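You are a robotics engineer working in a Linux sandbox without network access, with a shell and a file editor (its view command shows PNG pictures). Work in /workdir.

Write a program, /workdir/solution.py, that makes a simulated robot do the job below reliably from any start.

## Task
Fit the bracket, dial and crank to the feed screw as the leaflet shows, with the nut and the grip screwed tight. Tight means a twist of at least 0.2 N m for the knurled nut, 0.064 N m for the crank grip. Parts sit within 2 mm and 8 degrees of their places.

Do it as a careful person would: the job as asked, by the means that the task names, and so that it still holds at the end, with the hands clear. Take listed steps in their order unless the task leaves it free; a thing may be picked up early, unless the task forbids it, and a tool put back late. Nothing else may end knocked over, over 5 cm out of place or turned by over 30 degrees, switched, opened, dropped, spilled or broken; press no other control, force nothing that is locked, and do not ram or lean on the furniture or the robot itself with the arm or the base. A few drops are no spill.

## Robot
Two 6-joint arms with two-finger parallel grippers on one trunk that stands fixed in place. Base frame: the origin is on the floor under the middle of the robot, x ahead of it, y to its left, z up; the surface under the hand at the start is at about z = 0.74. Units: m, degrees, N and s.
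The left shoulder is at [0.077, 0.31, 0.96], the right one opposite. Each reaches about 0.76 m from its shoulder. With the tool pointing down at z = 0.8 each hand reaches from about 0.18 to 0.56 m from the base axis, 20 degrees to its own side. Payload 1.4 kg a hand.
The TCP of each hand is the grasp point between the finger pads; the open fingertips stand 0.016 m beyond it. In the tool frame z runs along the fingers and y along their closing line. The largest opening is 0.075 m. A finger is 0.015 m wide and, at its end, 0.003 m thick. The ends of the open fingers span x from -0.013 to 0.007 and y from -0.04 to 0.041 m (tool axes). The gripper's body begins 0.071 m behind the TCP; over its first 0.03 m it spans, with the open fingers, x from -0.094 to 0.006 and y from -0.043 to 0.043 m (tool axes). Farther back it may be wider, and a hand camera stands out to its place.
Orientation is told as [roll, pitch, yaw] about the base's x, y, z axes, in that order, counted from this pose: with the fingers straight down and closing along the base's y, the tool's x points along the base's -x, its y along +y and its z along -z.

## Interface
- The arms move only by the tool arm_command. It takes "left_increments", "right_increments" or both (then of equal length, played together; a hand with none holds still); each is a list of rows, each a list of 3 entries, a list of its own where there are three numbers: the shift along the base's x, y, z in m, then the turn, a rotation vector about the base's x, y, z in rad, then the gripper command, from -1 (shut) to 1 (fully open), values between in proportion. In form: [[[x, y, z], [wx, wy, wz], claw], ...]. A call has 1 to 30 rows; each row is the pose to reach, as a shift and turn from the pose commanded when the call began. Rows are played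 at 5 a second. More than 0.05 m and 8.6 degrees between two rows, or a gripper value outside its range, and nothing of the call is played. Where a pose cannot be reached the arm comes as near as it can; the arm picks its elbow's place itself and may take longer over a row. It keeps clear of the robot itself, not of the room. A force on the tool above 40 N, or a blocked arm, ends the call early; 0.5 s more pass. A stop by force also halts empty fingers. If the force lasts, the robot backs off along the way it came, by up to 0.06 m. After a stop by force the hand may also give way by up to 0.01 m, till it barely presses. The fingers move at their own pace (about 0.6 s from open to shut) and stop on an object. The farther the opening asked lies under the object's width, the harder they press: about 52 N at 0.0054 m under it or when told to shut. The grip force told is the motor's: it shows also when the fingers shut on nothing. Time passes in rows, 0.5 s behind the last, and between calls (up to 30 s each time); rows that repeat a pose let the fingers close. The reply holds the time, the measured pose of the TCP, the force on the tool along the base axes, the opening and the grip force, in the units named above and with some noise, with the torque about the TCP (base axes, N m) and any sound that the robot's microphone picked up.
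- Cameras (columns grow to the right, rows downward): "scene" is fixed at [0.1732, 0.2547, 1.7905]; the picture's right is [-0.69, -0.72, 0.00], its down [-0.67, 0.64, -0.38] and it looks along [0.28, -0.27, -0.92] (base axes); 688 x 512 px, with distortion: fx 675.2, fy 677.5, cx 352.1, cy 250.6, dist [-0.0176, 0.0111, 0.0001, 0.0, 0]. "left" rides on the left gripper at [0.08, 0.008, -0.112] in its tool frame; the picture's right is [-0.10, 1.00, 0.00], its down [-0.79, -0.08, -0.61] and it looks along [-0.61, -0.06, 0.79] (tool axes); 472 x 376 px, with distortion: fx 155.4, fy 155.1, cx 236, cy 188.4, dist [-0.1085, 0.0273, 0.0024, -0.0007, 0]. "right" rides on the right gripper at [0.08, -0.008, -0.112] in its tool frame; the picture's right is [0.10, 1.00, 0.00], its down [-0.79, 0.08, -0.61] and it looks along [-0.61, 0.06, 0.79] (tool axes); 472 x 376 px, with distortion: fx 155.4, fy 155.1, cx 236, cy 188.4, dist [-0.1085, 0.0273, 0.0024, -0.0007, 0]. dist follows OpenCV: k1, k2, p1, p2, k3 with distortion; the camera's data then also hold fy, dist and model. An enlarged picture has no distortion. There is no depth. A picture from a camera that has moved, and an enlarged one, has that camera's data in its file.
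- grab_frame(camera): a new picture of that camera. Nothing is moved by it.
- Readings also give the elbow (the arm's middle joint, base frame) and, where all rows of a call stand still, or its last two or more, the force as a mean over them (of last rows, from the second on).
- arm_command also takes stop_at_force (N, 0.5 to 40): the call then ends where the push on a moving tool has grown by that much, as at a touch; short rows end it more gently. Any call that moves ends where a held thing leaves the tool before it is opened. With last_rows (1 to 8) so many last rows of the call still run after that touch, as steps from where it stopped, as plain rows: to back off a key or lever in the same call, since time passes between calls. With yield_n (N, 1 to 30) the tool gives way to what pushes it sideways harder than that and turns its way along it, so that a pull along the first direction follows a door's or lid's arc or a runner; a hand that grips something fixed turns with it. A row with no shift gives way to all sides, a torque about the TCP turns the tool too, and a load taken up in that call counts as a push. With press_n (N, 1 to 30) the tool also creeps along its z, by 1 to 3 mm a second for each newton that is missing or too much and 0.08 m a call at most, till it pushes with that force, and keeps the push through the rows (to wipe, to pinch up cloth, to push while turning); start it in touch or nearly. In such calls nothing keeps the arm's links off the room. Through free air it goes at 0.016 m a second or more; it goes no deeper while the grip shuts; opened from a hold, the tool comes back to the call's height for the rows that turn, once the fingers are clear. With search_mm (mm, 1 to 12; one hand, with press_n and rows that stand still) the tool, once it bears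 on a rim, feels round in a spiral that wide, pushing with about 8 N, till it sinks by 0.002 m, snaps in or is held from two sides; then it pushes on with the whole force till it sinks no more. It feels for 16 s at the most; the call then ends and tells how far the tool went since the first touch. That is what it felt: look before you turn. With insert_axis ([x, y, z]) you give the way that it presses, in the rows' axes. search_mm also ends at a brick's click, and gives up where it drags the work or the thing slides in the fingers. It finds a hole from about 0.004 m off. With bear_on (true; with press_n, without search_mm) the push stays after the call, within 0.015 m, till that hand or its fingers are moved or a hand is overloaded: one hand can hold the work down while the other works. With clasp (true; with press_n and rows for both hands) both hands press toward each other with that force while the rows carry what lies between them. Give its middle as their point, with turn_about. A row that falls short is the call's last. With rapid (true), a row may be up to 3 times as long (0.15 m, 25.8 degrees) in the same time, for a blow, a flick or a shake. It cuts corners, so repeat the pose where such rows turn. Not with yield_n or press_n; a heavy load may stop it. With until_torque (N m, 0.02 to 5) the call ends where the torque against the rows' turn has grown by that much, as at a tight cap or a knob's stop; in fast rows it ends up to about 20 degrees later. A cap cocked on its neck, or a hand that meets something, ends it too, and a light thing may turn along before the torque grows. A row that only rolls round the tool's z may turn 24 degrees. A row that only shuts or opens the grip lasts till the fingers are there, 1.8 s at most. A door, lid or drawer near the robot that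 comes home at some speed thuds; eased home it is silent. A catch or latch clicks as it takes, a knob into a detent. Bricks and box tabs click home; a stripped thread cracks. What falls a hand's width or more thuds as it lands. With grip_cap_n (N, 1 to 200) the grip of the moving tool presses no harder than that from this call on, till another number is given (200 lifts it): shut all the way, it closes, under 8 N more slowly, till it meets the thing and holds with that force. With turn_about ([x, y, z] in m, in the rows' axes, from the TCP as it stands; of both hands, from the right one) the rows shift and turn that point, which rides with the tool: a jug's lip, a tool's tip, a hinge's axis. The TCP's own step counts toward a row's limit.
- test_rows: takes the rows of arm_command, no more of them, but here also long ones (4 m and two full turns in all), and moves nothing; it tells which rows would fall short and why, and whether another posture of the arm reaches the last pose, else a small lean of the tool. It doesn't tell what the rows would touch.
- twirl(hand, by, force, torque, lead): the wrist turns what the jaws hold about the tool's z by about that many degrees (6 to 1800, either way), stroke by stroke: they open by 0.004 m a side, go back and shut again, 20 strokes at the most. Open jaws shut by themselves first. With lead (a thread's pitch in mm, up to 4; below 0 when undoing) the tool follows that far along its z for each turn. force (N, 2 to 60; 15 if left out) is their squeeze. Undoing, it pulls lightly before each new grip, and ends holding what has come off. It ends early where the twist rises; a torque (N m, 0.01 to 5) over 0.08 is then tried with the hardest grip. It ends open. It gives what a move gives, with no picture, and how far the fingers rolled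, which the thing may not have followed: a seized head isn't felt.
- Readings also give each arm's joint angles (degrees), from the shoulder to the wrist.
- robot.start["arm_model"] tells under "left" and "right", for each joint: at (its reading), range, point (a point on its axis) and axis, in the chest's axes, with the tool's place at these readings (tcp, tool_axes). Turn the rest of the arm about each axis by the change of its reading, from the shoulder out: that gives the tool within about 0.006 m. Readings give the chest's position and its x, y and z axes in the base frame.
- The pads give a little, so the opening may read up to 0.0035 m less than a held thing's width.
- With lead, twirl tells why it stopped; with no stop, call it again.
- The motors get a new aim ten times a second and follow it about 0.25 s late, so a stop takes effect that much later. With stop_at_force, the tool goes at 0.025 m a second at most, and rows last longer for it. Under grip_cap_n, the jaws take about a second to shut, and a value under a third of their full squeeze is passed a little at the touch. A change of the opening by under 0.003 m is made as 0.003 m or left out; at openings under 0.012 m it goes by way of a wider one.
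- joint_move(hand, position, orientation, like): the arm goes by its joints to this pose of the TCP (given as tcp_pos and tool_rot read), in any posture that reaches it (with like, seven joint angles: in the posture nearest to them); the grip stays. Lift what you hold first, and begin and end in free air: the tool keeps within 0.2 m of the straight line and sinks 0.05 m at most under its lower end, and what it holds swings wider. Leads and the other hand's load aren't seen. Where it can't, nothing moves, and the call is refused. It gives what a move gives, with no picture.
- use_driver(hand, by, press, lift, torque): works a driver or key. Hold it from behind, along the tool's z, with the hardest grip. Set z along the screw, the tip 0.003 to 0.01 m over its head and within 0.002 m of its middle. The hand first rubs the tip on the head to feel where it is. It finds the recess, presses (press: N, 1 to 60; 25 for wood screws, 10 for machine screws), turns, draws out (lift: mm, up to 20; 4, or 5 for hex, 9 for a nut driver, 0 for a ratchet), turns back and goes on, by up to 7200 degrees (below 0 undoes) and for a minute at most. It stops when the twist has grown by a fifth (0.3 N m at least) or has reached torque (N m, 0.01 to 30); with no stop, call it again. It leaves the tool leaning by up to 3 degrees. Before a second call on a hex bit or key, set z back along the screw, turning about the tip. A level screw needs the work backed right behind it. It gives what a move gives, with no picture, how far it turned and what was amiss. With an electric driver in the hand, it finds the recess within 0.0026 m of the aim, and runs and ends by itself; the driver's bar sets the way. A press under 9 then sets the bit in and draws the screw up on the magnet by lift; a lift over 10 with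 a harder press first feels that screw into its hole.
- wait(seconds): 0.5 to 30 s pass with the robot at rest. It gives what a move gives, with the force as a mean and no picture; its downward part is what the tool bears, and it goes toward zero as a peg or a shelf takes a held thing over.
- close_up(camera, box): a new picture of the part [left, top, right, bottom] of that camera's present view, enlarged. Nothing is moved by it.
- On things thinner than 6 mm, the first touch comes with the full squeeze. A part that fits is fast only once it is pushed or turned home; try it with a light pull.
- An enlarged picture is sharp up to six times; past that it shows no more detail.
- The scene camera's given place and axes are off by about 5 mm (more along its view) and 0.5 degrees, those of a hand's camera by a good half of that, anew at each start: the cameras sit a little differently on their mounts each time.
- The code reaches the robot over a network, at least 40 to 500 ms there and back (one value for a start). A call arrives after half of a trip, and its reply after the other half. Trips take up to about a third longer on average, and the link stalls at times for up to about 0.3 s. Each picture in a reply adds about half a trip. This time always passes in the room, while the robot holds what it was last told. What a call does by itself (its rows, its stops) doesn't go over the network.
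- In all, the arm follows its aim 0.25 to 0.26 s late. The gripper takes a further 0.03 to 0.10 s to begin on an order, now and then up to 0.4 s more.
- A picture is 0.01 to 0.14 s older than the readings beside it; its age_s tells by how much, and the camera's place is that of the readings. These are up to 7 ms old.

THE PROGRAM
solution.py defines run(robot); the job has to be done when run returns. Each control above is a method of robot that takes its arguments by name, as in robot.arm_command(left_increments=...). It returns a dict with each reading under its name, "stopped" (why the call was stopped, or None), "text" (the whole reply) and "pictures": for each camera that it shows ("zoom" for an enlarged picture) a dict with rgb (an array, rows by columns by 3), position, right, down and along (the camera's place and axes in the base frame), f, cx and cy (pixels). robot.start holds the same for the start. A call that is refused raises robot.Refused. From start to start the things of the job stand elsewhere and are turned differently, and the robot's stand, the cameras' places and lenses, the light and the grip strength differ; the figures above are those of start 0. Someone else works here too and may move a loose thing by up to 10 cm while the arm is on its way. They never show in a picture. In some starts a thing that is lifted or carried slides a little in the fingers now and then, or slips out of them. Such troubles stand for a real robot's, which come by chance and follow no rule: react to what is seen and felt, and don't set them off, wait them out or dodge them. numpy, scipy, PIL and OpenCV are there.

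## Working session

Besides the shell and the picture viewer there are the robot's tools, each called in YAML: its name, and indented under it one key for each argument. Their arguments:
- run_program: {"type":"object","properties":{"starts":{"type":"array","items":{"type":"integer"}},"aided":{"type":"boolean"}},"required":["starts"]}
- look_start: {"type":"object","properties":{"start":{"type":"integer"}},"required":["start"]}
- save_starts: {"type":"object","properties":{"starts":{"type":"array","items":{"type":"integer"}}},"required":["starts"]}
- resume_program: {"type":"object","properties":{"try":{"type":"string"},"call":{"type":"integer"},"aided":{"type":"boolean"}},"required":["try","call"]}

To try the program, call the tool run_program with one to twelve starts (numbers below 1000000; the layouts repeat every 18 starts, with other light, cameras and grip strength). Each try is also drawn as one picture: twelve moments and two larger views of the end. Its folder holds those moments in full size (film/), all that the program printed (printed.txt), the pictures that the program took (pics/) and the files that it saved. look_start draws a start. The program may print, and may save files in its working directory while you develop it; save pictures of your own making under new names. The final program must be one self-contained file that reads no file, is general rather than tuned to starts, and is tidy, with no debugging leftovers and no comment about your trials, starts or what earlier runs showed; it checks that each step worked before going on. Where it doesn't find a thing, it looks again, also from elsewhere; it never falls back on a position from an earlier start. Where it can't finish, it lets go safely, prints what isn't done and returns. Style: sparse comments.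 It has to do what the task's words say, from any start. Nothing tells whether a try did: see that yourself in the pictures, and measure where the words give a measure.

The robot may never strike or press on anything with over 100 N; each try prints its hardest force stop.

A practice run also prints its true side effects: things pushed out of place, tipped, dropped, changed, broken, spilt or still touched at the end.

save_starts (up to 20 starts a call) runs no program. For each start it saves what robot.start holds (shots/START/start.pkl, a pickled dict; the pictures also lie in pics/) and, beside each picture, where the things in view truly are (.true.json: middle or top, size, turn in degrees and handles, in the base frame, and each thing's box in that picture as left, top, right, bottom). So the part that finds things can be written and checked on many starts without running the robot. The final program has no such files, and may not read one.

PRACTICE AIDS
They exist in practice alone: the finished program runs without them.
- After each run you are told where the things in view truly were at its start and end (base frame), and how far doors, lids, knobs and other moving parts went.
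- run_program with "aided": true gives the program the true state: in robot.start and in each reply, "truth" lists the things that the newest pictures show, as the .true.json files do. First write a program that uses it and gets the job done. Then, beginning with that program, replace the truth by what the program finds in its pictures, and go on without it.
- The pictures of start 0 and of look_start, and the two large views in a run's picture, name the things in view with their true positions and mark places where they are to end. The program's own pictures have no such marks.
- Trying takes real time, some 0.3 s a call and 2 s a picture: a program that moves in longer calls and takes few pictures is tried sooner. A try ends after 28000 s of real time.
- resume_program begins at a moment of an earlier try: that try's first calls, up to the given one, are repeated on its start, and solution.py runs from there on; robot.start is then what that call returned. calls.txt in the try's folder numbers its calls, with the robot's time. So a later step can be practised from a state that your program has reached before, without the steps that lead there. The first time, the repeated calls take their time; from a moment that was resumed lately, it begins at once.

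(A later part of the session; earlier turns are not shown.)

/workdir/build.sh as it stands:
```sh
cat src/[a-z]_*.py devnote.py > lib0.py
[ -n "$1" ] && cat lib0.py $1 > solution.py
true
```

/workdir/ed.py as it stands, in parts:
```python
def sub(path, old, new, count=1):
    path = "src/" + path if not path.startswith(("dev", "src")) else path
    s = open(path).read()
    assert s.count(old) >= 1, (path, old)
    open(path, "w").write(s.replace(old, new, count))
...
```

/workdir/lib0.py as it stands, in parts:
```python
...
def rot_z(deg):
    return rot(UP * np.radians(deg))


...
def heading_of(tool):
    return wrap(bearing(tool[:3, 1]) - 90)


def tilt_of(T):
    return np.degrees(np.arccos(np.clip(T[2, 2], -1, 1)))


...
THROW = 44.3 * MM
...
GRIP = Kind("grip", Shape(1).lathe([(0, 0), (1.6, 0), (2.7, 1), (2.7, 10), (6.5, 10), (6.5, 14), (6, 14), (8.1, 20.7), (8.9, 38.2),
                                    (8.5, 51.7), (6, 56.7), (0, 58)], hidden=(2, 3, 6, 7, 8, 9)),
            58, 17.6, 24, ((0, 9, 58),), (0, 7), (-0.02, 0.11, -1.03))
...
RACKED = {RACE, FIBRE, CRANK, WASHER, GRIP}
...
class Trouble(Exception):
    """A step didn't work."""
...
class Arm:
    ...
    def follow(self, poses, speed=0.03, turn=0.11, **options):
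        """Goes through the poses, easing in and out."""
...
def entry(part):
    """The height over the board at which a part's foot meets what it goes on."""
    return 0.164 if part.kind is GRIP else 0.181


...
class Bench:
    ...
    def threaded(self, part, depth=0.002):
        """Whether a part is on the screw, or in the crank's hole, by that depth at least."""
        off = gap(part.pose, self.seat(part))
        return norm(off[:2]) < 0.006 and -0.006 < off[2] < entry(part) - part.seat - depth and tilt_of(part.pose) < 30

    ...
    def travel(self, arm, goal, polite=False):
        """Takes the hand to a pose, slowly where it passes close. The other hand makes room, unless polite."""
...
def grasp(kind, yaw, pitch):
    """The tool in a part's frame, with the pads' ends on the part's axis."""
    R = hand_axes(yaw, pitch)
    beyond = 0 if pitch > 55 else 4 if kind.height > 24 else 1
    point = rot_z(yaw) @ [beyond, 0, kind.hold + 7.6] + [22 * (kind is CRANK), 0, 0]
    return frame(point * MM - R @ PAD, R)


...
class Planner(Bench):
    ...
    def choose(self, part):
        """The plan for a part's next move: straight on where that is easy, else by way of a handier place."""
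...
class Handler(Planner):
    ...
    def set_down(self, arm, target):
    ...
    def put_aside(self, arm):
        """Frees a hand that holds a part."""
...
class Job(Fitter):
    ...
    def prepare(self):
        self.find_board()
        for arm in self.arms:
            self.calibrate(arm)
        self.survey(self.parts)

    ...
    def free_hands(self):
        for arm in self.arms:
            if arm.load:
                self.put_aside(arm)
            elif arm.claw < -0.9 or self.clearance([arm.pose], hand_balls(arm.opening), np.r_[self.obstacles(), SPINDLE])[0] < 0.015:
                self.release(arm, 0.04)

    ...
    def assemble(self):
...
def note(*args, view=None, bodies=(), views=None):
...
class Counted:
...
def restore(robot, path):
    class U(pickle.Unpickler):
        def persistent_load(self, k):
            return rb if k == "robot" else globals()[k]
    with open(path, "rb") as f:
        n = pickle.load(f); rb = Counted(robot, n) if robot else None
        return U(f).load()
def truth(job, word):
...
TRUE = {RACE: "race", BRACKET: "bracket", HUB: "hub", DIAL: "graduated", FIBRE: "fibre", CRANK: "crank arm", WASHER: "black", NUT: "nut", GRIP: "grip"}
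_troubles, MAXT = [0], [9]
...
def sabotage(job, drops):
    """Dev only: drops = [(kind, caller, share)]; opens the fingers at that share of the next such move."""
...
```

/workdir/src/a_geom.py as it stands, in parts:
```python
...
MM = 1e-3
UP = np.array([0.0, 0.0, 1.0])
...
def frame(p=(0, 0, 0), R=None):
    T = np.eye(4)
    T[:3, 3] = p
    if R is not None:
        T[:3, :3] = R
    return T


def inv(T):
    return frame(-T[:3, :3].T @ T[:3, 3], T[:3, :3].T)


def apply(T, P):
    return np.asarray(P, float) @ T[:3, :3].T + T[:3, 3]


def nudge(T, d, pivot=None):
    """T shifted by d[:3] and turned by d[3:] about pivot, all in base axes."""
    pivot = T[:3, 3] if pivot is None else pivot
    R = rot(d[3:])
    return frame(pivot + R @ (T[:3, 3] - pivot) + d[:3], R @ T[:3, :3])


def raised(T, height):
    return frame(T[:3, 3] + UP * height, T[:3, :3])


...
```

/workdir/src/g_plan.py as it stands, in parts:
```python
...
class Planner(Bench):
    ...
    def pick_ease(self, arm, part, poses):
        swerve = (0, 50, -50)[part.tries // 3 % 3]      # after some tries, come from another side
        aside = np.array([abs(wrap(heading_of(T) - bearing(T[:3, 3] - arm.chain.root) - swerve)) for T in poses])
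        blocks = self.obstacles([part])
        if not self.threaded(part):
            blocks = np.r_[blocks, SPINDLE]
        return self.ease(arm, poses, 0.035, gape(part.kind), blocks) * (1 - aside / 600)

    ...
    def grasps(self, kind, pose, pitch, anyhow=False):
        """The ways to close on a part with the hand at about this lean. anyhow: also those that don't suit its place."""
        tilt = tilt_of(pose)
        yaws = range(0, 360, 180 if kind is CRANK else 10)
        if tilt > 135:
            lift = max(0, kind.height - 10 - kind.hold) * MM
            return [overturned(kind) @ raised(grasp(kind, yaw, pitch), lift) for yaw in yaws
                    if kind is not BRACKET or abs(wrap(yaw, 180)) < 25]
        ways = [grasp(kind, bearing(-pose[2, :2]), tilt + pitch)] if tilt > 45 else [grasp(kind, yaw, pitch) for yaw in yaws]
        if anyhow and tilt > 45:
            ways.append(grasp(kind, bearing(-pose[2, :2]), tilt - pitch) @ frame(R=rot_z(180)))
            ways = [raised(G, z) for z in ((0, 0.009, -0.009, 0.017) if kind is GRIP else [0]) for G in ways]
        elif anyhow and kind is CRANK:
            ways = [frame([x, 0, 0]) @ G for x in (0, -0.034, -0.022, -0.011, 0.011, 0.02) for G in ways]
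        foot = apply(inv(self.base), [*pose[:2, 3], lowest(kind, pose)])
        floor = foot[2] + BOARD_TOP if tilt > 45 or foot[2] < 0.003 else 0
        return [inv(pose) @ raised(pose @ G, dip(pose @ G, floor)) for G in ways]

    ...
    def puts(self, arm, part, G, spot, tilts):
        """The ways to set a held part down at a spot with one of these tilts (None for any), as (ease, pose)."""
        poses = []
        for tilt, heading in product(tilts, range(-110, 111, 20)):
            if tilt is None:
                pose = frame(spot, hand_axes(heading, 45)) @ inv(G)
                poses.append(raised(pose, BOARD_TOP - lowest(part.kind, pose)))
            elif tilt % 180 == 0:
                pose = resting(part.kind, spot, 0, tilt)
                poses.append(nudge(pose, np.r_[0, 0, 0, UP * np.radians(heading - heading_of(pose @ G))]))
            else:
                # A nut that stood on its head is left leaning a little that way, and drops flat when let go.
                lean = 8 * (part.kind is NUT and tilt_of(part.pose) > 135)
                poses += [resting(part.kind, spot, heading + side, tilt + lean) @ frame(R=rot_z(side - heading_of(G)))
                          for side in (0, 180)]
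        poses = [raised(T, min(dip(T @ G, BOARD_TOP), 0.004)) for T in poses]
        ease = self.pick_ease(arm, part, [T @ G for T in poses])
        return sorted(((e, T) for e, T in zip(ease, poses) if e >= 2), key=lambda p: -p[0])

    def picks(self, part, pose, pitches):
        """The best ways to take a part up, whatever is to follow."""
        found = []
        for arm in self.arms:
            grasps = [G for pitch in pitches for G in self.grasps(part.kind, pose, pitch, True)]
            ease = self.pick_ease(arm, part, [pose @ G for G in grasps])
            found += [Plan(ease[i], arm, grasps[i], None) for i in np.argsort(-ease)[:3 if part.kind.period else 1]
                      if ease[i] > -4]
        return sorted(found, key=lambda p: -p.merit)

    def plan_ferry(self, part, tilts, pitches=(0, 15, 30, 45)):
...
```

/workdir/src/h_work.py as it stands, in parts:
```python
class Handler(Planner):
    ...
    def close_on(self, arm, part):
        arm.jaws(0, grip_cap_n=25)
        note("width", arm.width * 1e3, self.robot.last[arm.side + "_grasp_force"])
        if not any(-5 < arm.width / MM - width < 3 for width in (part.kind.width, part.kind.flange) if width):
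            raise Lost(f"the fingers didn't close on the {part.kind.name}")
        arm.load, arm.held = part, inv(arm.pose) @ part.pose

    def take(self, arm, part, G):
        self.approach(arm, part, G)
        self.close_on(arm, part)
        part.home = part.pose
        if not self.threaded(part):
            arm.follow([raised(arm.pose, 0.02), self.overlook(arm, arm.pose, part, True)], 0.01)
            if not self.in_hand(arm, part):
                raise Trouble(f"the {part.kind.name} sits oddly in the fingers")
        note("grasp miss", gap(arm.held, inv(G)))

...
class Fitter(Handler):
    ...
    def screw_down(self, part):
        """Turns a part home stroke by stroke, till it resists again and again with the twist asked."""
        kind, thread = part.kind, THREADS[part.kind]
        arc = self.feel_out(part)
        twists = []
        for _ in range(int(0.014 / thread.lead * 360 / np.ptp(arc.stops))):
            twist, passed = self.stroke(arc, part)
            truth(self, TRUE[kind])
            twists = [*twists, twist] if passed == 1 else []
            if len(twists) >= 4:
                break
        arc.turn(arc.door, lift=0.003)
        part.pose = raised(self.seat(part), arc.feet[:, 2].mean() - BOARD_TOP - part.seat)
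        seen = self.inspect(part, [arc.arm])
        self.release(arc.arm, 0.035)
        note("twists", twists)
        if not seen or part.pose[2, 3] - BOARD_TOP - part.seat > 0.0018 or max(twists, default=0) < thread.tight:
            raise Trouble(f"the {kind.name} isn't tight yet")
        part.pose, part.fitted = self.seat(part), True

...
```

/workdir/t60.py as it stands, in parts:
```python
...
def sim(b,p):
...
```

```bash
cd /workdir && cp -r src src_v8 && python - <<'E'
from ed import *
sub('src/g_plan.py','''            ways = [raised(G, z) for z in ((0, 0.009, -0.009, 0.017) if kind is GRIP else [0]) for G in ways]
''','''            ways = [raised(G, z) for z in ((0, 0.009, -0.009, 0.017) if kind is GRIP else [0]) for G in ways]
            if kind.height < kind.width:     # by its faces
                ways += [nudge(G, np.r_[0, 0, 0, pose[2, :3] * np.pi / 2], UP * kind.height * MM / 2) for G in ways]
''')
sub('src/g_plan.py','''            grasps = [G for pitch in pitches for G in self.grasps(part.kind, pose, pitch, True)]
            ease = self.pick_ease(arm, part, [pose @ G for G in grasps])
''','''            grasps = [G for pitch in pitches for G in self.grasps(part.kind, pose, pitch, True)]
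            ease = self.pick_ease(arm, part, [pose @ G for G in grasps])
            if ease.max() < 3:      # cramped: one finger goes close by the part, or both stop short
                grasps = [G @ frame([0, y, z]) for G in grasps for y in (0, 0.004, -0.004) for z in (0, -short)]
                ease = self.pick_ease(arm, part, [pose @ G for G in grasps])
''')
sub('src/g_plan.py','''        """The best ways to take a part up, whatever is to follow."""
        found = []
''','''        """The best ways to take a part up, whatever is to follow."""
        found, short = [], min(0.006, np.ptp(apply(pose, part.kind.shape.edges[:, 0])[:, 2]) / 4)
''')
sub('src/g_plan.py','''            if tilt is None:
                pose = frame(spot''','''            if tilt is None or abs(G[2, 1]) > 0.7 and tilt == 90:
                pose = frame(spot''')
sub('src/h_work.py','''for width in (part.kind.width, part.kind.flange) if width):''','''for width in widths if width):''')
sub('src/h_work.py','''        note("width", arm.width''','''        by_faces = abs(arm.pose[:3, 1] @ part.pose[:3, 2]) > 0.7
        widths = [part.kind.height] if by_faces else [part.kind.width, part.kind.flange]
        note("width", arm.width''')
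sub('src/h_work.py','''        if not self.threaded(part):
            arm.follow([raised(arm.pose, 0.02), self.overlook''','''        if not self.threaded(part):
            arm.held[1, 3] -= apply(inv(arm.pose), part.middle)[1]
            arm.follow([raised(arm.pose, 0.02), self.overlook''')
sub('src/h_work.py','if len(twists) >= 4:','if len(twists) >= 6:')
E
sed -n 1,100p src/a_geom.py; cat t60.py; grep -n "def nudge" -A6 src/a_geom.py
```

```text
from dataclasses import dataclass
from functools import cached_property, lru_cache
from itertools import product

import cv2
import numpy as np
from scipy.linalg import block_diag
from scipy.spatial import ConvexHull, cKDTree
from scipy.spatial.distance import cdist
from scipy.spatial.transform import Rotation

MM = 1e-3
UP = np.array([0.0, 0.0, 1.0])
TOOL_DOWN = np.diag([-1.0, 1.0, -1.0])
STRAIGHT_ELBOW = 14


def rot(vec):
    return Rotation.from_rotvec(vec).as_matrix()


def rotvec(R):
    return Rotation.from_matrix(R).as_rotvec()


def rot_z(deg):
    return rot(UP * np.radians(deg))


def unit(v):
    return v / np.maximum(np.linalg.norm(v, axis=-1, keepdims=True), 1e-12)


def square(M):
    u, _, vt = np.linalg.svd(M)
    return u @ vt


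def norm(v):
    return float(np.linalg.norm(v))


def wrap(deg, period=360.0):
    return (deg + period / 2) % period - period / 2


def frame(p=(0, 0, 0), R=None):
    T = np.eye(4)
    T[:3, 3] = p
    if R is not None:
        T[:3, :3] = R
    return T


def inv(T):
    return frame(-T[:3, :3].T @ T[:3, 3], T[:3, :3].T)


def apply(T, P):
    return np.asarray(P, float) @ T[:3, :3].T + T[:3, 3]


def nudge(T, d, pivot=None):
    """T shifted by d[:3] and turned by d[3:] about pivot, all in base axes."""
    pivot = T[:3, 3] if pivot is None else pivot
    R = rot(d[3:])
    return frame(pivot + R @ (T[:3, 3] - pivot) + d[:3], R @ T[:3, :3])


def raised(T, height):
    return frame(T[:3, 3] + UP * height, T[:3, :3])


def gap(A, B):
    """The nudge that takes B to A."""
    return np.r_[A[:3, 3] - B[:3, 3], rotvec(A[:3, :3] @ B[:3, :3].T)]


def yaw_of(T):
    return np.degrees(np.arctan2(T[1, 0] - T[0, 1], T[0, 0] + T[1, 1]))


def bearing(v):
    return np.degrees(np.arctan2(v[1], v[0]))


def heading_of(tool):
    return wrap(bearing(tool[:3, 1]) - 90)


def tilt_of(T):
    return np.degrees(np.arccos(np.clip(T[2, 2], -1, 1)))


def hand_axes(yaw, pitch):
    """Fingers leaning `pitch` degrees from straight down toward the heading `yaw`."""
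    return rot_z(yaw) @ rot([0, -np.radians(pitch), 0]) @ TOOL_DOWN


class Shape:
from t10 import *
import collections
def sim(b,p):
    out=[]
    for step in range(4):
        try: plan=b.choose(p)
        except Trouble:
            best=[]
            for arm in b.arms:
                P=[p.pose@G for pi in (0,15,30,45) for G in b.grasps(p.kind,p.pose,pi,True)]
                best+=[(b.pick_ease(arm,p,P).max(),arm.room(P).max())]
            return out+['NONE '+str(np.round(best).astype(int).tolist()).replace(' ','')]
        if plan.target is None:
            plan.arm.load,plan.arm.held=p,inv(plan.grasp)
            try: h=b.plan_handover(plan.arm)
            except Trouble: plan.arm.load=None;return out+['NOHO']
            plan.arm.load=None
            p.pose=h.target
            t=next((t for spot in b.free_spots(p)[:40] for _,t in b.puts(h.arm,p,h.grasp,spot,[0])),None)
            if t is None: return out+['NOPUT']
            p.pose=t;out.append('ho')
        elif plan.ferry: p.pose=plan.target;out.append('ferry')
        else: return out+['ok']
    return out+['LOOP']
if __name__=='__main__':
  rng=np.random.default_rng(int(sys.argv[1]));t00=time.time()
  while time.time()-t00<float(sys.argv[2]):
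    s=int(rng.integers(18));b=bench(s);i=int(rng.choice([0,1,3,4,5,6,6,6,7,8,9,9,9]));p=b.parts[i]
    if p.pose is None: continue
    home=apply(inv(b.base),p.pose[:3,3])
    for q in b.parts[:i]: q.pose=b.seat(q,-90);q.fitted=True
    rests=[0] if p.kind is CRANK else [88] if p.kind is GRIP else [0,*RESTS.get(p.kind,())]
    tilt=rests[rng.integers(len(rests))]
    xy=home[:2]*rng.uniform(0,1)**.5+rng.normal(0,.05,2)
    far=b.off_board(apply(b.base,[*xy,0]))[0]
    r=max(abs(x)+r for x,r,_ in p.kind.bulk)*MM if p.kind is not GRIP else .02
    if -0.004<far<r or xy[0]>.135: continue
    z=0 if far<0 else -.015
    pose=resting(p.kind,apply(b.base,[*xy,z]),rng.uniform(0,360),tilt)
    bl=np.r_[b.obstacles([p]),SPINDLE];bl=bl[bl[:,6]>MM]
    if b.distances(apply(inv(b.base)@pose,p.kind.shape.edges[::3,0]),bl).min()<0: continue
    p.pose=pose;t0=time.time()
    o=sim(b,p)
    print(p.kind.name.replace(' ','_'),tilt,'>'.join(o),s,(xy*1e3).round(),'base',pose[:2,3].round(2),f'{time.time()-t0:.0f}s',flush=True)
63:def nudge(T, d, pivot=None):
64-    """T shifted by d[:3] and turned by d[3:] about pivot, all in base axes."""
65-    pivot = T[:3, 3] if pivot is None else pivot
66-    R = rot(d[3:])
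67-    return frame(pivot + R @ (T[:3, 3] - pivot) + d[:3], R @ T[:3, :3])
68-
69-
```

```bash
cd /workdir && sh build.sh && cat > t65.py <<'E'
from t60 import *
b=restore(None,'runs/065_start154/state_p8_3.pkl'); p=b.parts[8]
t0=time.time(); pl=b.choose(p); T=p.pose@pl.grasp
print(pl.merit,pl.ferry,heading_of(T),apply(inv(T),p.middle).round(4),pl.grasp[2,1],time.time()-t0)
print(sim(b,p))
E
python t65.py 2>&1 | tail -3; cat rs.sh; (python t60.py 1 150 > c1.out 2>&1 & python t60.py 2 150 > c2.out 2>&1; wait); cat c1.out c2.out | awk '{print $3}' | sort | uniq -c; cat c1.out c2.out | grep -v "ok " | head -30
```

```text
7.089971312417518 True 52.99428630453815 [-0.    0.    0.01] 0.9998497277678653 0.38492822647094727
['ferry', 'ok']
# usage: rs.sh run state 'python statements'
cat > e42.py <<F


def run(robot):
    job = restore(robot, "/workdir/runs/$1/state_$2.pkl")
    for a in job.arms:
        a.take(robot.start); a.command = a.read
    def until(test):
        due = job.due
        job.due = lambda: None if test() else due()
        global checkpoint
        keep = checkpoint
        def checkpoint(j, name):
            d = j.__dict__.pop("due"); keep(j, name); j.due = d
        job.assemble()
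    $3
F
sh build.sh e42.py; grep "CHECKPOINT $2 " runs/$1/notes.txt
     11 NONE
     92 ferry>ok
     17 ho>ok
    108 ok
crank 0 NONE [[-101,-149],[-10,49]] 5 [ 11. -67.] base [ 0.59 -0.05] 0s
hub 110 NONE [[-16,55],[-102,-150]] 15 [43. 43.] base [0.58 0.05] 0s
crank 0 NONE [[-44,-11],[-26,-3]] 7 [  43. -104.] base [ 0.57 -0.14] 0s
crank 0 NONE [[-27,25],[-12,32]] 2 [ 43. -49.] base [ 0.57 -0.08] 1s
crank 0 NONE [[-16,54],[-6,47]] 2 [ -5. -62.] base [ 0.53 -0.1 ] 0s
hub 110 NONE [[-6,62],[-22,36]] 17 [46. 17.] base [0.51 0.03] 0s
grip 88 NONE [[-118,-193],[-70,-29]] 10 [  57. -211.] base [ 0.65 -0.32] 0s
crank 0 NONE [[-12,36],[-10,40]] 5 [ 10. -79.] base [ 0.59 -0.06] 0s
crank 0 NONE [[-128,-178],[-13,69]] 4 [ 29. -26.] base [ 0.51 -0.11] 0s
grip 88 NONE [[-115,-169],[-20,48]] 16 [ 16. -43.] base [ 0.53 -0.  ] 0s
grip 88 NONE [[-9,28],[-9,56]] 10 [-42. -10.] base [ 0.51 -0.09] 0s
```

```bash
cd /workdir && ls -la runs/065*/log.pkl | awk '{printf "%d ", $5/1e6}'; df -h . | tail -1; du -sh runs; cat > e43.py <<'E'


class Done(Exception): pass
class Stress(Job):
    """Dev only: drops each part on its way to the screw and recovers it."""
    def seat(self, part, yaw=0):
        return frame(apply(self.base, [0, -THROW * (part.kind is GRIP), part.seat]), self.base[:3, :3] @ rot_z(yaw))
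    def due(self):
        self.crank_face = "up"
        return self.now
    def slide_on(self, arm, target):
        part = arm.load
        if self.dropped:
            note("RECOVERED", part.kind.name, "calls", self.robot.n - self.dropped, "troubles", _troubles[0])
            self.dropped = 0
        if self.first is None: self.first = part.home
        if not self.left:
            if part.kind is not GRIP and part.kind not in RACKED and self.pick_ease(arm, part, [self.first @ inv(arm.held)])[0] > 1 and tilt_of(self.first) < 3:
                self.set_down(arm, self.first)
            else:
                self.put_aside(arm)
            raise Done
        self.left -= 1; self.serial += 1; part.tries = 1; _troubles[0] = 0; part.doubted = ()
        self.drops[:] = [(part.kind, "travel", self.rng.uniform(0.25, 0.8))]
        self.dropped = self.robot.n
        self.travel(arm, raised(target, entry(part) + 0.02 - part.seat) @ inv(arm.held))
        raise Trouble("no drop")
    def free_spots(self, part):
        spots = super().free_spots(part)
        return spots if self.left or self.dropped else sorted(spots, key=lambda p: -abs(p[1] - self.base[1, 3]))

_checkpoint = checkpoint
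def checkpoint(job, name): _checkpoint(job, f"d{job.serial}_{name}")

def stress(job, order, limit=1150):
    sabotage(job, job.drops); MAXT[0] = 6
    for i, n in order:
        if job.robot.n > limit: break
        job.now, job.left, job.first, job.dropped = job.parts[i], n, None, 0
        job.now.tries = 0; _troubles[0] = 0
        try:
            job.assemble()
        except Done:
            pass
        except (Trouble, SystemExit, job.robot.Refused) as e:
            note("FAILED", job.now.kind.name, "after drop" if job.dropped else "other", e); truth(job, TRUE[job.now.kind])
            job.drops[:] = []
            try: job.free_hands()
            except Trouble as e: note("FAILED free", e)

def run(robot):
    job = Stress(Counted(robot))
    job.rng, job.drops, job.serial = np.random.default_rng(int(robot.start["left_tcp_pos"][0] * 1e6)), [], 0
    job.prepare()
    order = [(6, 3), (1, 3), (9, 2), (8, 2), (3, 2), (4, 2), (0, 2), (5, 1), (7, 1), (1, 1), (6, 1)]
    k = int(job.rng.integers(0, 6))
    stress(job, order[k:6] + order[:k] + order[6:])
E
sh build.sh e43.py && python -c "import solution"
```

```text
20 22 22 16 22 17 17 19 19 17 18 17 /dev/vda        252G  9.9G   72G  13% /
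8.1G	runs
```

run_program:
  starts: [101,102,103,104,105,107,108,110,112,114,115,116]
  aided: true

```text
start 101: the program ran to its end; ended at 1248 s after 910 calls; force stops 0; side effects: crank fibre on the floor; crank bracket was dropped, not set down; crank arm was dropped, not set down; crank nut was dropped, not set down; crank dial was dropped, not set down; crank hub was dropped, not set down; picture: runs/066_start101/film.png
truly, at the start (base frame, m): thrust race middle [0.415, 0.025, 0.766], turned -90.0 degrees; thrust race middle [0.415, 0.085, 0.766], turned -90.0 degrees; screw bracket middle [0.38, 0.252, 0.765], turned 77.0 degrees; dial hub middle [0.547, 0.222, 0.768], turned -138.0 degrees; graduated dial middle [0.463, 0.26, 0.764], turned 149.0 degrees; fibre washer middle [0.415, -0.195, 0.764], turned -90.0 degrees; crank arm middle [0.53, -0.248, 0.768], turned -90.0 degrees; black washer middle [0.415, -0.26, 0.764], turned -90.0 degrees; knurled nut middle [0.36, -0.071, 0.763], turned -26.0 degrees; crank grip middle [0.53, -0.355, 0.788], turned -90.0 degrees; feed screw middle [0.53, -0.085, 0.845], turned -90.0 degrees; feed screw board middle [0.495, -0.085, 0.758], turned -90.0 degrees
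truly, at the end (base frame, m): thrust race middle [0.496, 0.229, 0.759], turned -41.0 degrees; thrust race middle [0.415, 0.085, 0.766], turned -90.0 degrees; screw bracket middle [0.38, 0.254, 0.765], turned 78.0 degrees; dial hub middle [0.39, -0.4, 0.768], turned 164.0 degrees; graduated dial middle [0.46, -0.399, 0.764], turned 30.0 degrees; crank arm middle [0.575, 0.049, 0.761], turned -30.0 degrees; black washer middle [0.459, 0.23, 0.757], turned -39.0 degrees; knurled nut middle [0.359, -0.07, 0.763], turned 62.0 degrees; crank grip middle [0.39, 0.132, 0.763], turned 149.0 degrees; feed screw middle [0.53, -0.086, 0.845], turned -90.0 degrees; feed screw board middle [0.495, -0.085, 0.758], turned -90.0 degrees; leaflet middle [0.781, -0.151, 0.873], turned -93.0 degrees

start 102: the program ran to its end; ended at 1594 s after 979 calls; force stops 0; side effects: crank nut was dropped, not set down; crank hub was dropped, not set down; crank bracket was dropped, not set down; crank arm was dropped, not set down; crank dial was dropped, not set down; picture: runs/066_start102/film.png
truly, at the start (base frame, m): thrust race middle [0.365, 0.075, 0.766], turned -90.0 degrees; thrust race middle [0.365, 0.135, 0.766], turned -90.0 degrees; screw bracket middle [0.537, 0.079, 0.765], turned -177.0 degrees; dial hub middle [0.405, 0.285, 0.768], turned -80.0 degrees; graduated dial middle [0.375, 0.215, 0.764], turned -90.0 degrees; fibre washer middle [0.365, -0.145, 0.764], turned -90.0 degrees; crank arm middle [0.48, -0.198, 0.768], turned -90.0 degrees; black washer middle [0.365, -0.21, 0.764], turned -90.0 degrees; knurled nut middle [0.307, 0.02, 0.762], turned -23.0 degrees; crank grip middle [0.48, -0.305, 0.788], turned -90.0 degrees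; feed screw middle [0.48, -0.035, 0.845], turned -90.0 degrees; feed screw board middle [0.445, -0.035, 0.758], turned -90.0 degrees
truly, at the end (base frame, m): thrust race middle [0.41, -0.35, 0.759], turned 138.0 degrees; thrust race middle [0.365, 0.135, 0.766], turned -90.0 degrees; screw bracket middle [0.514, 0.139, 0.765], turned 129.0 degrees; dial hub middle [0.406, 0.284, 0.768], turned -81.0 degrees; graduated dial middle [0.375, 0.214, 0.764], turned 151.0 degrees; fibre washer middle [0.339, 0.28, 0.757], turned -52.0 degrees; crank arm middle [0.457, 0.07, 0.761], turned 8.0 degrees; black washer middle [0.48, 0.244, 0.757], turned 2.0 degrees; knurled nut middle [0.167, -0.046, 0.053], turned -94.0 degrees; crank grip middle [0.339, -0.35, 0.763], turned 42.0 degrees; feed screw middle [0.48, -0.035, 0.845], turned -90.0 degrees; feed screw board middle [0.445, -0.035, 0.758], turned -90.0 degrees; leaflet middle [0.705, -0.101, 0.873], turned -89.0 degrees

start 103: the program ran to its end; ended at 1578 s after 1177 calls; force stops 0; side effects: crank arm was dropped, not set down; crank bracket was dropped, not set down; crank nut was dropped, not set down; crank dial was dropped, not set down; crank hub was dropped, not set down; picture: runs/066_start103/film.png
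truly, at the start (base frame, m): thrust race middle [0.415, 0.075, 0.766], turned -90.0 degrees; thrust race middle [0.415, 0.135, 0.766], turned -90.0 degrees; screw bracket middle [0.561, 0.115, 0.765], turned 139.0 degrees; dial hub middle [0.586, 0.272, 0.768], turned -50.0 degrees; graduated dial middle [0.455, 0.283, 0.764], turned 78.0 degrees; fibre washer middle [0.415, -0.145, 0.764], turned -90.0 degrees; crank arm middle [0.53, -0.199, 0.768], turned -90.0 degrees; black washer middle [0.415, -0.21, 0.764], turned -90.0 degrees; knurled nut middle [0.461, -0.367, 0.763], turned -1.0 degrees; crank grip middle [0.53, -0.305, 0.788], turned -90.0 degrees; feed screw middle [0.53, -0.035, 0.845], turned -90.0 degrees; feed screw board middle [0.495, -0.035, 0.758], turned -90.0 degrees
truly, at the end (base frame, m): thrust race middle [0.391, 0.28, 0.759], turned -3.0 degrees; thrust race middle [0.415, 0.135, 0.766], turned -90.0 degrees; screw bracket middle [0.562, 0.116, 0.765], turned 139.0 degrees; dial hub middle [0.585, 0.272, 0.768], turned -79.0 degrees; graduated dial middle [0.565, -0.349, 0.764], turned 94.0 degrees; fibre washer middle [0.46, 0.279, 0.757], turned -45.0 degrees; crank arm middle [0.431, 0.009, 0.766], turned -103.0 degrees; black washer middle [0.391, 0.246, 0.757], turned -62.0 degrees; knurled nut middle [0.463, -0.366, 0.763], turned 64.0 degrees; crank grip middle [0.39, -0.35, 0.763], turned -160.0 degrees; feed screw board middle [0.495, -0.035, 0.758], turned -90.0 degrees; feed screw middle [0.53, -0.035, 0.845], turned -90.0 degrees

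start 104: the program ran to its end; ended at 2037 s after 1164 calls; force stops 0; side effects: crank nut was dropped, not set down; crank dial was dropped, not set down; crank bracket was dropped, not set down; crank hub was dropped, not set down; crank arm was dropped, not set down; picture: runs/066_start104/film.png
truly, at the start (base frame, m): thrust race middle [0.365, 0.175, 0.766], turned -90.0 degrees; thrust race middle [0.365, 0.235, 0.766], turned -90.0 degrees; screw bracket middle [0.559, 0.353, 0.765], turned -46.0 degrees; dial hub middle [0.439, 0.358, 0.768], turned 146.0 degrees; graduated dial middle [0.375, 0.315, 0.764], turned -90.0 degrees; fibre washer middle [0.365, -0.045, 0.764], turned -90.0 degrees; crank arm middle [0.48, -0.099, 0.768], turned -90.0 degrees; black washer middle [0.365, -0.11, 0.764], turned -90.0 degrees; knurled nut middle [0.421, -0.114, 0.763], turned 117.0 degrees; crank grip middle [0.48, -0.205, 0.788], turned -90.0 degrees; feed screw middle [0.48, 0.065, 0.845], turned -90.0 degrees; feed screw board middle [0.445, 0.065, 0.758], turned -90.0 degrees
truly, at the end (base frame, m): thrust race middle [0.411, -0.25, 0.759], turned -132.0 degrees; thrust race middle [0.366, 0.234, 0.766], turned -89.0 degrees; screw bracket middle [0.558, 0.347, 0.765], turned -46.0 degrees; dial hub middle [0.442, 0.357, 0.768], turned 123.0 degrees; graduated dial middle [0.34, -0.249, 0.764], turned -140.0 degrees; fibre washer middle [0.479, -0.249, 0.757], turned -114.0 degrees; crank arm middle [0.467, 0.229, 0.761], turned -130.0 degrees; black washer middle [0.48, 0.38, 0.757], turned -18.0 degrees; knurled nut middle [0.509, 0.309, 0.768], turned 0.0 degrees; crank grip middle [0.374, 0.379, 0.763], turned 62.0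 degrees; feed screw middle [0.48, 0.065, 0.845], turned -90.0 degrees; feed screw board middle [0.445, 0.065, 0.758], turned -90.0 degrees; leaflet middle [0.729, 0.045, 0.873], turned -86.0 degrees

start 105: the program ran to its end; ended at 1741 s after 1155 calls; force stops 0; side effects: crank bracket was dropped, not set down; crank arm was dropped, not set down; crank dial was dropped, not set down; crank hub was dropped, not set down; crank nut was dropped, not set down; picture: runs/066_start105/film.png
truly, at the start (base frame, m): thrust race middle [0.415, 0.125, 0.766], turned -90.0 degrees; thrust race middle [0.415, 0.185, 0.766], turned -90.0 degrees; screw bracket middle [0.501, 0.137, 0.765], turned 89.0 degrees; dial hub middle [0.564, 0.316, 0.768], turned 175.0 degrees; graduated dial middle [0.455, 0.325, 0.764], turned 162.0 degrees; fibre washer middle [0.415, -0.095, 0.764], turned -90.0 degrees; crank arm middle [0.53, -0.149, 0.768], turned -90.0 degrees; black washer middle [0.415, -0.16, 0.764], turned -90.0 degrees; knurled nut middle [0.526, -0.304, 0.763], turned 12.0 degrees; crank grip middle [0.53, -0.255, 0.788], turned -90.0 degrees
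truly, at the end (base frame, m): thrust race middle [0.497, -0.301, 0.759], turned -91.0 degrees; thrust race middle [0.415, 0.185, 0.766], turned -90.0 degrees; screw bracket middle [0.501, 0.143, 0.765], turned -87.0 degrees; dial hub middle [0.563, 0.316, 0.768], turned 148.0 degrees; graduated dial middle [0.566, -0.302, 0.764], turned -134.0 degrees; fibre washer middle [0.389, 0.223, 0.757], turned -50.0 degrees; crank arm middle [0.379, -0.311, 0.761], turned -128.0 degrees; black washer middle [0.565, -0.232, 0.757], turned -101.0 degrees; knurled nut middle [0.391, 0.331, 0.763], turned 159.0 degrees; crank grip middle [0.459, -0.229, 0.763], turned 63.0 degrees; feed screw board middle [0.495, 0.015, 0.758], turned -90.0 degrees; feed screw middle [0.53, 0.015, 0.845], turned -90.0 degrees

start 107: the program ran to its end; ended at 2314 s after 1298 calls; force stops 0; side effects: crank dial was dropped, not set down; crank bracket was dropped, not set down; crank nut was dropped, not set down; crank hub was dropped, not set down; crank arm was dropped, not set down; picture: runs/066_start107/film.png
truly, at the start (base frame, m): thrust race middle [0.365, 0.125, 0.766], turned -90.0 degrees; thrust race middle [0.365, 0.185, 0.766], turned -90.0 degrees; screw bracket middle [0.289, 0.012, 0.761], turned -178.0 degrees; dial hub middle [0.412, 0.357, 0.768], turned -12.0 degrees; graduated dial middle [0.501, 0.294, 0.764], turned -60.0 degrees; fibre washer middle [0.365, -0.095, 0.764], turned -90.0 degrees; crank arm middle [0.48, -0.148, 0.768], turned -90.0 degrees; black washer middle [0.365, -0.16, 0.764], turned -90.0 degrees; knurled nut middle [0.574, -0.165, 0.763], turned 148.0 degrees; crank grip middle [0.48, -0.255, 0.788],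 turned -90.0 degrees; feed screw middle [0.48, 0.015, 0.845], turned -90.0 degrees; feed screw board middle [0.445, 0.015, 0.758], turned -90.0 degrees
truly, at the end (base frame, m): thrust race middle [0.516, 0.33, 0.759], turned -92.0 degrees; thrust race middle [0.365, 0.185, 0.766], turned -90.0 degrees; screw bracket middle [0.339, -0.298, 0.765], turned 43.0 degrees; dial hub middle [0.411, -0.299, 0.768], turned -76.0 degrees; graduated dial middle [0.516, -0.301, 0.764], turned -52.0 degrees; fibre washer middle [0.34, 0.293, 0.757], turned -34.0 degrees; crank arm middle [0.426, -0.042, 0.766], turned -79.0 degrees; black washer middle [0.48, 0.33, 0.757], turned -24.0 degrees; knurled nut middle [0.636, -0.161, 0.747], turned 36.0 degrees; crank grip middle [0.408, -0.228, 0.763], turned 60.0 degrees; feed screw middle [0.48, 0.015, 0.845], turned -90.0 degrees; feed screw board middle [0.445, 0.015, 0.758], turned -90.0 degrees; leaflet middle [0.734, 0.103, 0.873], turned -89.0 degrees

start 108: the program ran to its end; ended at 1872 s after 1214 calls; force stops 0; side effects: crank bracket was dropped, not set down; crank arm was dropped, not set down; crank dial was dropped, not set down; crank hub was dropped, not set down; crank nut was dropped, not set down; picture: runs/066_start108/film.png
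truly, at the start (base frame, m): thrust race middle [0.365, 0.025, 0.766], turned -90.0 degrees; thrust race middle [0.365, 0.085, 0.766], turned -90.0 degrees; screw bracket middle [0.44, 0.041, 0.765], turned 139.0 degrees; dial hub middle [0.365, 0.239, 0.768], turned -8.0 degrees; graduated dial middle [0.541, 0.21, 0.764], turned -85.0 degrees; fibre washer middle [0.365, -0.195, 0.764], turned -90.0 degrees; crank arm middle [0.48, -0.249, 0.768], turned -90.0 degrees; black washer middle [0.365, -0.26, 0.764], turned -90.0 degrees; knurled nut middle [0.556, -0.176, 0.763], turned -171.0 degrees; crank grip middle [0.48, -0.355, 0.788], turned -90.0 degrees; feed screw middle [0.48, -0.085, 0.845], turned -90.0 degrees; feed screw board middle [0.445, -0.085, 0.758], turned -90.0 degrees
truly, at the end (base frame, m): thrust race middle [0.365, 0.025, 0.766], turned -90.0 degrees; thrust race middle [0.412, -0.4, 0.759], turned -150.0 degrees; screw bracket middle [0.44, 0.045, 0.765], turned 137.0 degrees; dial hub middle [0.402, 0.034, 0.777], turned -44.0 degrees; graduated dial middle [0.54, 0.209, 0.764], turned -97.0 degrees; fibre washer middle [0.48, -0.399, 0.757], turned -81.0 degrees; crank arm middle [0.326, -0.404, 0.761], turned -170.0 degrees; black washer middle [0.481, 0.23, 0.757], turned -38.0 degrees; knurled nut middle [0.409, -0.262, 0.763], turned -86.0 degrees; crank grip middle [0.502, -0.15, 0.763], turned 0.0 degrees; feed screw middle [0.48, -0.085, 0.845], turned -90.0 degrees; feed screw board middle [0.445, -0.085, 0.758], turned -90.0 degrees; leaflet middle [0.728, -0.051, 0.873], turned -90.0 degrees

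start 110: the program ran to its end; ended at 1594 s after 1131 calls; force stops 0; side effects: crank hub was dropped, not set down; crank dial was dropped, not set down; crank arm was dropped, not set down; crank nut was dropped, not set down; crank bracket was dropped, not set down; picture: runs/066_start110/film.png
truly, at the start (base frame, m): thrust race middle [0.415, 0.075, 0.766], turned -90.0 degrees; thrust race middle [0.415, 0.135, 0.766], turned -90.0 degrees; screw bracket middle [0.375, 0.254, 0.765], turned 32.0 degrees; dial hub middle [0.488, 0.185, 0.768], turned -91.0 degrees; graduated dial middle [0.512, 0.283, 0.764], turned -72.0 degrees; fibre washer middle [0.415, -0.145, 0.764], turned -90.0 degrees; crank arm middle [0.53, -0.199, 0.768], turned -90.0 degrees; black washer middle [0.415, -0.21, 0.764], turned -90.0 degrees; knurled nut middle [0.575, -0.221, 0.763], turned -163.0 degrees; crank grip middle [0.53, -0.305, 0.788], turned -90.0 degrees
truly, at the end (base frame, m): thrust race middle [0.566, -0.349, 0.759], turned -142.0 degrees; thrust race middle [0.415, 0.135, 0.766], turned -90.0 degrees; screw bracket middle [0.376, 0.252, 0.765], turned 26.0 degrees; dial hub middle [0.489, 0.185, 0.768], turned -88.0 degrees; graduated dial middle [0.513, 0.283, 0.764], turned -104.0 degrees; fibre washer middle [0.494, -0.35, 0.757], turned -34.0 degrees; crank arm middle [0.376, -0.348, 0.761], turned 172.0 degrees; black washer middle [0.46, -0.315, 0.757], turned -86.0 degrees; knurled nut middle [0.576, -0.22, 0.763], turned -140.0 degrees; crank grip middle [0.562, -0.097, 0.763], turned 32.0 degrees; feed screw board middle [0.495, -0.035, 0.758], turned -90.0 degrees; feed screw middle [0.53, -0.035, 0.845], turned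 -90.0 degrees

start 112: the program ran to its end; ended at 1560 s after 1072 calls; force stops 0; side effects: crank hub was dropped, not set down; crank nut was dropped, not set down; crank dial was dropped, not set down; crank bracket was dropped, not set down; crank arm was dropped, not set down; picture: runs/066_start112/film.png
truly, at the start (base frame, m): thrust race middle [0.365, 0.025, 0.766], turned -90.0 degrees; thrust race middle [0.365, 0.085, 0.766], turned -90.0 degrees; screw bracket middle [0.309, 0.186, 0.765], turned -103.0 degrees; dial hub middle [0.513, 0.225, 0.768], turned 5.0 degrees; graduated dial middle [0.391, 0.219, 0.764], turned 1.0 degrees; fibre washer middle [0.365, -0.195, 0.764], turned -90.0 degrees; crank arm middle [0.48, -0.249, 0.768], turned -90.0 degrees; black washer middle [0.365, -0.26, 0.764], turned -90.0 degrees; knurled nut middle [0.328, -0.062, 0.763], turned -170.0 degrees; crank grip middle [0.48, -0.355, 0.788], turned -90.0 degrees; feed screw middle [0.48, -0.085, 0.845], turned -90.0 degrees; feed screw board middle [0.445, -0.085, 0.758], turned -90.0 degrees
truly, at the end (base frame, m): thrust race middle [0.369, -0.052, 0.759], turned -81.0 degrees; thrust race middle [0.365, 0.085, 0.766], turned -90.0 degrees; screw bracket middle [0.441, 0.093, 0.765], turned -88.0 degrees; dial hub middle [0.514, 0.227, 0.768], turned -3.0 degrees; graduated dial middle [0.393, 0.218, 0.764], turned -2.0 degrees; fibre washer middle [0.515, -0.401, 0.757], turned 165.0 degrees; crank arm middle [0.629, 0.035, 0.746], turned -111.0 degrees; black washer middle [0.34, 0.23, 0.757], turned -35.0 degrees; knurled nut middle [0.328, -0.06, 0.763], turned -170.0 degrees; crank grip middle [0.411, -0.399,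 0.763], turned 118.0 degrees; feed screw middle [0.48, -0.085, 0.845], turned -90.0 degrees; feed screw board middle [0.445, -0.085, 0.758], turned -90.0 degrees

start 114: the program ran to its end; ended at 1615 s after 1278 calls; force stops 0; side effects: crank arm was dropped, not set down; crank dial was dropped, not set down; crank nut was dropped, not set down; crank bracket was dropped, not set down; crank hub was dropped, not set down; picture: runs/066_start114/film.png
truly, at the start (base frame, m): thrust race middle [0.415, 0.075, 0.766], turned -90.0 degrees; thrust race middle [0.415, 0.135, 0.766], turned -90.0 degrees; screw bracket middle [0.406, -0.066, 0.765], turned 147.0 degrees; dial hub middle [0.456, 0.309, 0.768], turned -88.0 degrees; graduated dial middle [0.425, 0.215, 0.764], turned -90.0 degrees; fibre washer middle [0.415, -0.145, 0.764], turned -90.0 degrees; crank arm middle [0.53, -0.199, 0.768], turned -90.0 degrees; black washer middle [0.415, -0.21, 0.764], turned -90.0 degrees; knurled nut middle [0.59, -0.174, 0.763], turned -58.0 degrees; crank grip middle [0.53, -0.305, 0.788], turned -90.0 degrees
truly, at the end (base frame, m): thrust race middle [0.39, -0.35, 0.759], turned -140.0 degrees; thrust race middle [0.415, 0.135, 0.766], turned -90.0 degrees; screw bracket middle [0.39, -0.048, 0.765], turned 156.0 degrees; dial hub middle [0.457, 0.309, 0.768], turned -90.0 degrees; graduated dial middle [0.425, 0.215, 0.764], turned -101.0 degrees; fibre washer middle [0.458, -0.28, 0.757], turned -21.0 degrees; crank arm middle [0.486, 0.128, 0.761], turned -129.0 degrees; black washer middle [0.415, -0.21, 0.764], turned -90.0 degrees; knurled nut middle [0.567, -0.35, 0.768], turned -19.0 degrees; crank grip middle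 [0.459, -0.35, 0.763], turned -39.0 degrees; feed screw board middle [0.495, -0.035, 0.758], turned -90.0 degrees; feed screw middle [0.53, -0.035, 0.845], turned -90.0 degrees; leaflet middle [0.787, -0.103, 0.873], turned -83.0 degrees

start 115: the program ran to its end; ended at 1721 s after 1280 calls; force stops 0; side effects: crank fibre is still touched; crank arm was dropped, not set down; crank hub was dropped, not set down; crank nut was dropped, not set down; crank dial was dropped, not set down; crank bracket was dropped, not set down; picture: runs/066_start115/film.png
truly, at the start (base frame, m): thrust race middle [0.415, 0.075, 0.766], turned -90.0 degrees; thrust race middle [0.415, 0.135, 0.766], turned -90.0 degrees; screw bracket middle [0.547, 0.067, 0.765], turned -43.0 degrees; dial hub middle [0.526, 0.275, 0.768], turned 115.0 degrees; graduated dial middle [0.425, 0.215, 0.764], turned -90.0 degrees; fibre washer middle [0.415, -0.145, 0.764], turned -90.0 degrees; crank arm middle [0.53, -0.199, 0.768], turned -90.0 degrees; black washer middle [0.415, -0.21, 0.764], turned -90.0 degrees; knurled nut middle [0.419, 0.003, 0.763], turned -35.0 degrees; crank grip middle [0.53, -0.305, 0.788], turned -90.0 degrees; feed screw middle [0.53, -0.035, 0.845], turned -90.0 degrees; feed screw board middle [0.495, -0.035, 0.758], turned -90.0 degrees
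truly, at the end (base frame, m): thrust race middle [0.392, 0.28, 0.759], turned -70.0 degrees; thrust race middle [0.415, 0.135, 0.766], turned -90.0 degrees; screw bracket middle [0.496, 0.141, 0.765], turned -80.0 degrees; dial hub middle [0.543, 0.014, 0.77], turned -117.0 degrees; graduated dial middle [0.426, 0.214, 0.764], turned -93.0 degrees; fibre washer middle [0.046, -0.105, 0.142], turned 28.0 degrees; crank arm middle [0.506, 0.278, 0.761], turned -9.0 degrees; black washer middle [0.399, -0.242, 0.766], turned 92.0 degrees; knurled nut middle [0.418, 0.004, 0.763], turned -36.0 degrees; crank grip middle [0.459, -0.351, 0.763], turned -39.0 degrees

start 116: the program ran to its end; ended at 1704 s after 1153 calls; force stops 0; side effects: crank arm was dropped, not set down; crank hub was dropped, not set down; crank nut was dropped, not set down; crank bracket was dropped, not set down; crank dial was dropped, not set down; picture: runs/066_start116/film.png
truly, at the start (base frame, m): thrust race middle [0.365, 0.125, 0.766], turned -90.0 degrees; thrust race middle [0.365, 0.185, 0.766], turned -90.0 degrees; screw bracket middle [0.478, 0.185, 0.765], turned -105.0 degrees; dial hub middle [0.485, 0.322, 0.768], turned 136.0 degrees; graduated dial middle [0.393, 0.316, 0.764], turned 17.0 degrees; fibre washer middle [0.365, -0.095, 0.764], turned -90.0 degrees; crank arm middle [0.48, -0.149, 0.768], turned -90.0 degrees; black washer middle [0.365, -0.16, 0.764], turned -90.0 degrees; knurled nut middle [0.326, -0.239, 0.763], turned 38.0 degrees; crank grip middle [0.48, -0.255, 0.788], turned -90.0 degrees; feed screw middle [0.48, 0.015, 0.845], turned -90.0 degrees; feed screw board middle [0.445, 0.015, 0.758], turned -90.0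 degrees
truly, at the end (base frame, m): thrust race middle [0.341, 0.329, 0.759], turned -36.0 degrees; thrust race middle [0.365, 0.185, 0.766], turned -90.0 degrees; screw bracket middle [0.48, 0.183, 0.765], turned -104.0 degrees; dial hub middle [0.488, 0.323, 0.768], turned 115.0 degrees; graduated dial middle [0.393, 0.317, 0.764], turned 4.0 degrees; fibre washer middle [0.445, 0.294, 0.757], turned -2.0 degrees; crank arm middle [0.352, 0.053, 0.761], turned 10.0 degrees; black washer middle [0.341, -0.266, 0.757], turned -99.0 degrees; knurled nut middle [0.516, -0.3, 0.763], turned 41.0 degrees; crank grip middle [0.187, -0.047, 0.054], turned -88.0 degrees; feed screw board middle [0.445, 0.015, 0.758], turned -90.0 degrees; feed screw middle [0.48, 0.015, 0.845], turned -90.0 degrees; leaflet middle [0.72, 0.071, 0.873], turned -89.0 degrees
```

```bash
cd /workdir && cat > st.py <<'E'
import sys,glob,re,collections
tot=collections.Counter();rows=[]
for f in sorted(glob.glob(f'runs/{sys.argv[1]}_*/notes.txt')):
    cur=None;s=f.split('/')[1][-3:]
    for l in open(f):
        w=l.split()
        if len(w)<2: continue
        if w[1]=='CHECKPOINT':
            cp=w[2]
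            if cur and not cur['cp']: cur['cp']=cp
        if w[1]=='SABOTAGE': cur=dict(kind=w[2],at=l[l.index('['):].strip(),tr=[],true=[],cp=None)
        elif cur and w[1]=='TROUBLE': cur['tr'].append(' '.join(w[3:]).replace('the ','').replace(cur['kind'],'').strip()[:22])
        elif cur and w[1]=='TRUE': cur['true'].append(re.sub(r'\.0|foot/top ','',l[l.index('['):].strip()))
        elif w[1]=='RECOVERED' and cur:
            tot[cur['kind'],'ok']+=1
            if len(cur['tr'])>2 or int(w[-3])>130: rows.append(f"slow {s} {cur['cp']} {cur['kind']} {w[-3]} {cur['true'][:1]} {cur['tr'][1:5]}")
            cur=None
        elif w[1]=='FAILED':
            if cur:
                tot[cur['kind'],'FAIL']+=1; print(f"FAIL {s} {cur['cp']} {cur['kind']} {cur['true'][-1:]} {sorted(set(cur['tr'][1:]))}")
            else: print('OTHER',s,cp,l.strip()[:110])
            cur=None
print(*rows,sep='\n');print(sorted(tot.items()))
E
python st.py 066
```

```text
OTHER 101 d16_p5_2 65s FAILED fibre washer other the fibre washer wasn't found
FAIL 102 d2_p8_2 nut ['[167 -46 53] [-709 -694] tilt 180 yaw -94'] ["wasn't found"]
FAIL 103 d9_p6_2 crank ['[431 9 766] [-4 26] tilt 90 yaw -103'] ["isn't where it was", "wasn't found"]
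FAIL 107 d6_p8_2 nut ['[156 -176 -8] [-15 0] tilt 180 yaw 36'] ["isn't where it was", 'no hand can take  wher', 'right arm has no clear']
FAIL 107 d19_p6_2 crank ['[-54 -57 11] [-4 26] tilt 90 yaw -79'] ["isn't where it was", 'left arm has no clear ']
FAIL 108 d2_p3_2 hub ['[-36 120 33] [20 46] tilt 0 yaw -25'] ["fingers didn't close o", "isn't where it was"]
FAIL 108 d8_p1_2 bracket ['[-40 130 10] [0 20] tilt 0 yaw 137'] ["fingers didn't get rou"]
FAIL 108 d9_p9_2 grip ['[10 -60 191] [176 205] tilt 87 yaw -100'] ["right arm can't reach ", 'right arm has no clear']
OTHER 108 d9_p9_7 257s FAILED free the right arm can't reach where it has to go
OTHER 108 d15_p1_7 281s FAILED bracket other too many troubles
FAIL 110 d14_p9_2 grip ['[32 -62 8] [-6 21] tilt 88 yaw 32'] ["isn't where it was", 'no hand can take  wher']
FAIL 112 d16_p0_2 thrust ['[-111 33 4] [0 9] tilt 0 yaw -81'] ["race isn't where it wa"]
FAIL 112 d20_p6_2 crank ['[149 120 -9] [-15 -3] tilt 0 yaw -111'] ["isn't where it was", 'no hand can take  wher']
FAIL 115 d6_p3_2 hub ['[13 50 15] [-11 40] tilt 110 yaw -117'] ["fingers didn't get rou"]
OTHER 115 d16_p5_10 207s FAILED fibre washer other the fibre washer wasn't found
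FAIL 116 d14_p9_2 grip ['[-293 -62 -701] [-713 -689] tilt 90 yaw -88'] ["isn't where it was", 'no hand can take  wher']
slow 103 d14_p9_2 grip 161 ['[-22 -170 10] [-8 28] tilt 78 yaw -37'] ["isn't where it was", "isn't where it was", "isn't where it was"]
slow 104 d5_p6_2 crank 118 ['[12 -70 17] [0 34] tilt 17 yaw -88'] ["isn't where it was", "fingers didn't get rou", "fingers didn't get rou"]
slow 105 d8_p6_2 crank 188 ['[-14 -173 13] [7 19] tilt 0 yaw -90'] ["fingers didn't close o", 'sits oddly in fingers', 'has left fingers', "fingers didn't close o"]
slow 107 d1_p1_2 bracket 67 ['[-189 13 6] [-15 27] tilt 17 yaw -177'] ["can't be made out in o", "didn't stay where it w"]
slow 107 d5_p9_2 grip 131 ['[-50 -132 8] [-4 20] tilt 90 yaw 113'] ["isn't where it was", "isn't where it was", "isn't where it was", "isn't where it was"]
slow 110 d8_p6_2 crank 186 ['[-158 -158 9] [0 18] tilt 176 yaw -99'] ["isn't where it was", 'no hand can take  wher']
slow 114 d4_p8_2 nut 292 ['[62 -203 38] [30 46] tilt 0 yaw -60'] ["isn't where it was", "isn't where it was", "isn't where it was", "isn't where it was"]
slow 114 d9_p6_2 crank 215 ['[10 -195 12] [-1 25] tilt 13 yaw -143'] ['no hand can take  wher', 'no hand can take  wher']
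slow 114 d17_p5_2 fibre 135 ['[-125 -101 9] [-4 22] tilt 152 yaw -89'] ["washer isn't where it ", "right arm can't reach "]
slow 115 d2_p9_2 grip 73 ['[-44 -204 8] [-4 20] tilt 90 yaw -95'] ['no hand can take  wher', 'no hand can take  wher']
slow 115 d12_p1_2 bracket 133 ['[-41 70 21] [-4 45] tilt 20 yaw -75'] ["isn't where it was"]
slow 115 d13_p1_2 bracket 39 ['[-42 70 10] [0 20] tilt 0 yaw -81'] ['sits oddly in fingers', 'has left fingers']
[(('black', 'ok'), 10), (('bracket', 'FAIL'), 1), (('bracket', 'ok'), 41), (('crank', 'FAIL'), 3), (('crank', 'ok'), 40), (('dial', 'ok'), 24), (('fibre', 'ok'), 10), (('grip', 'FAIL'), 3), (('grip', 'ok'), 20), (('hub', 'FAIL'), 2), (('hub', 'ok'), 22), (('nut', 'FAIL'), 2), (('nut', 'ok'), 21), (('thrust', 'FAIL'), 1), (('thrust', 'ok'), 23)]
```

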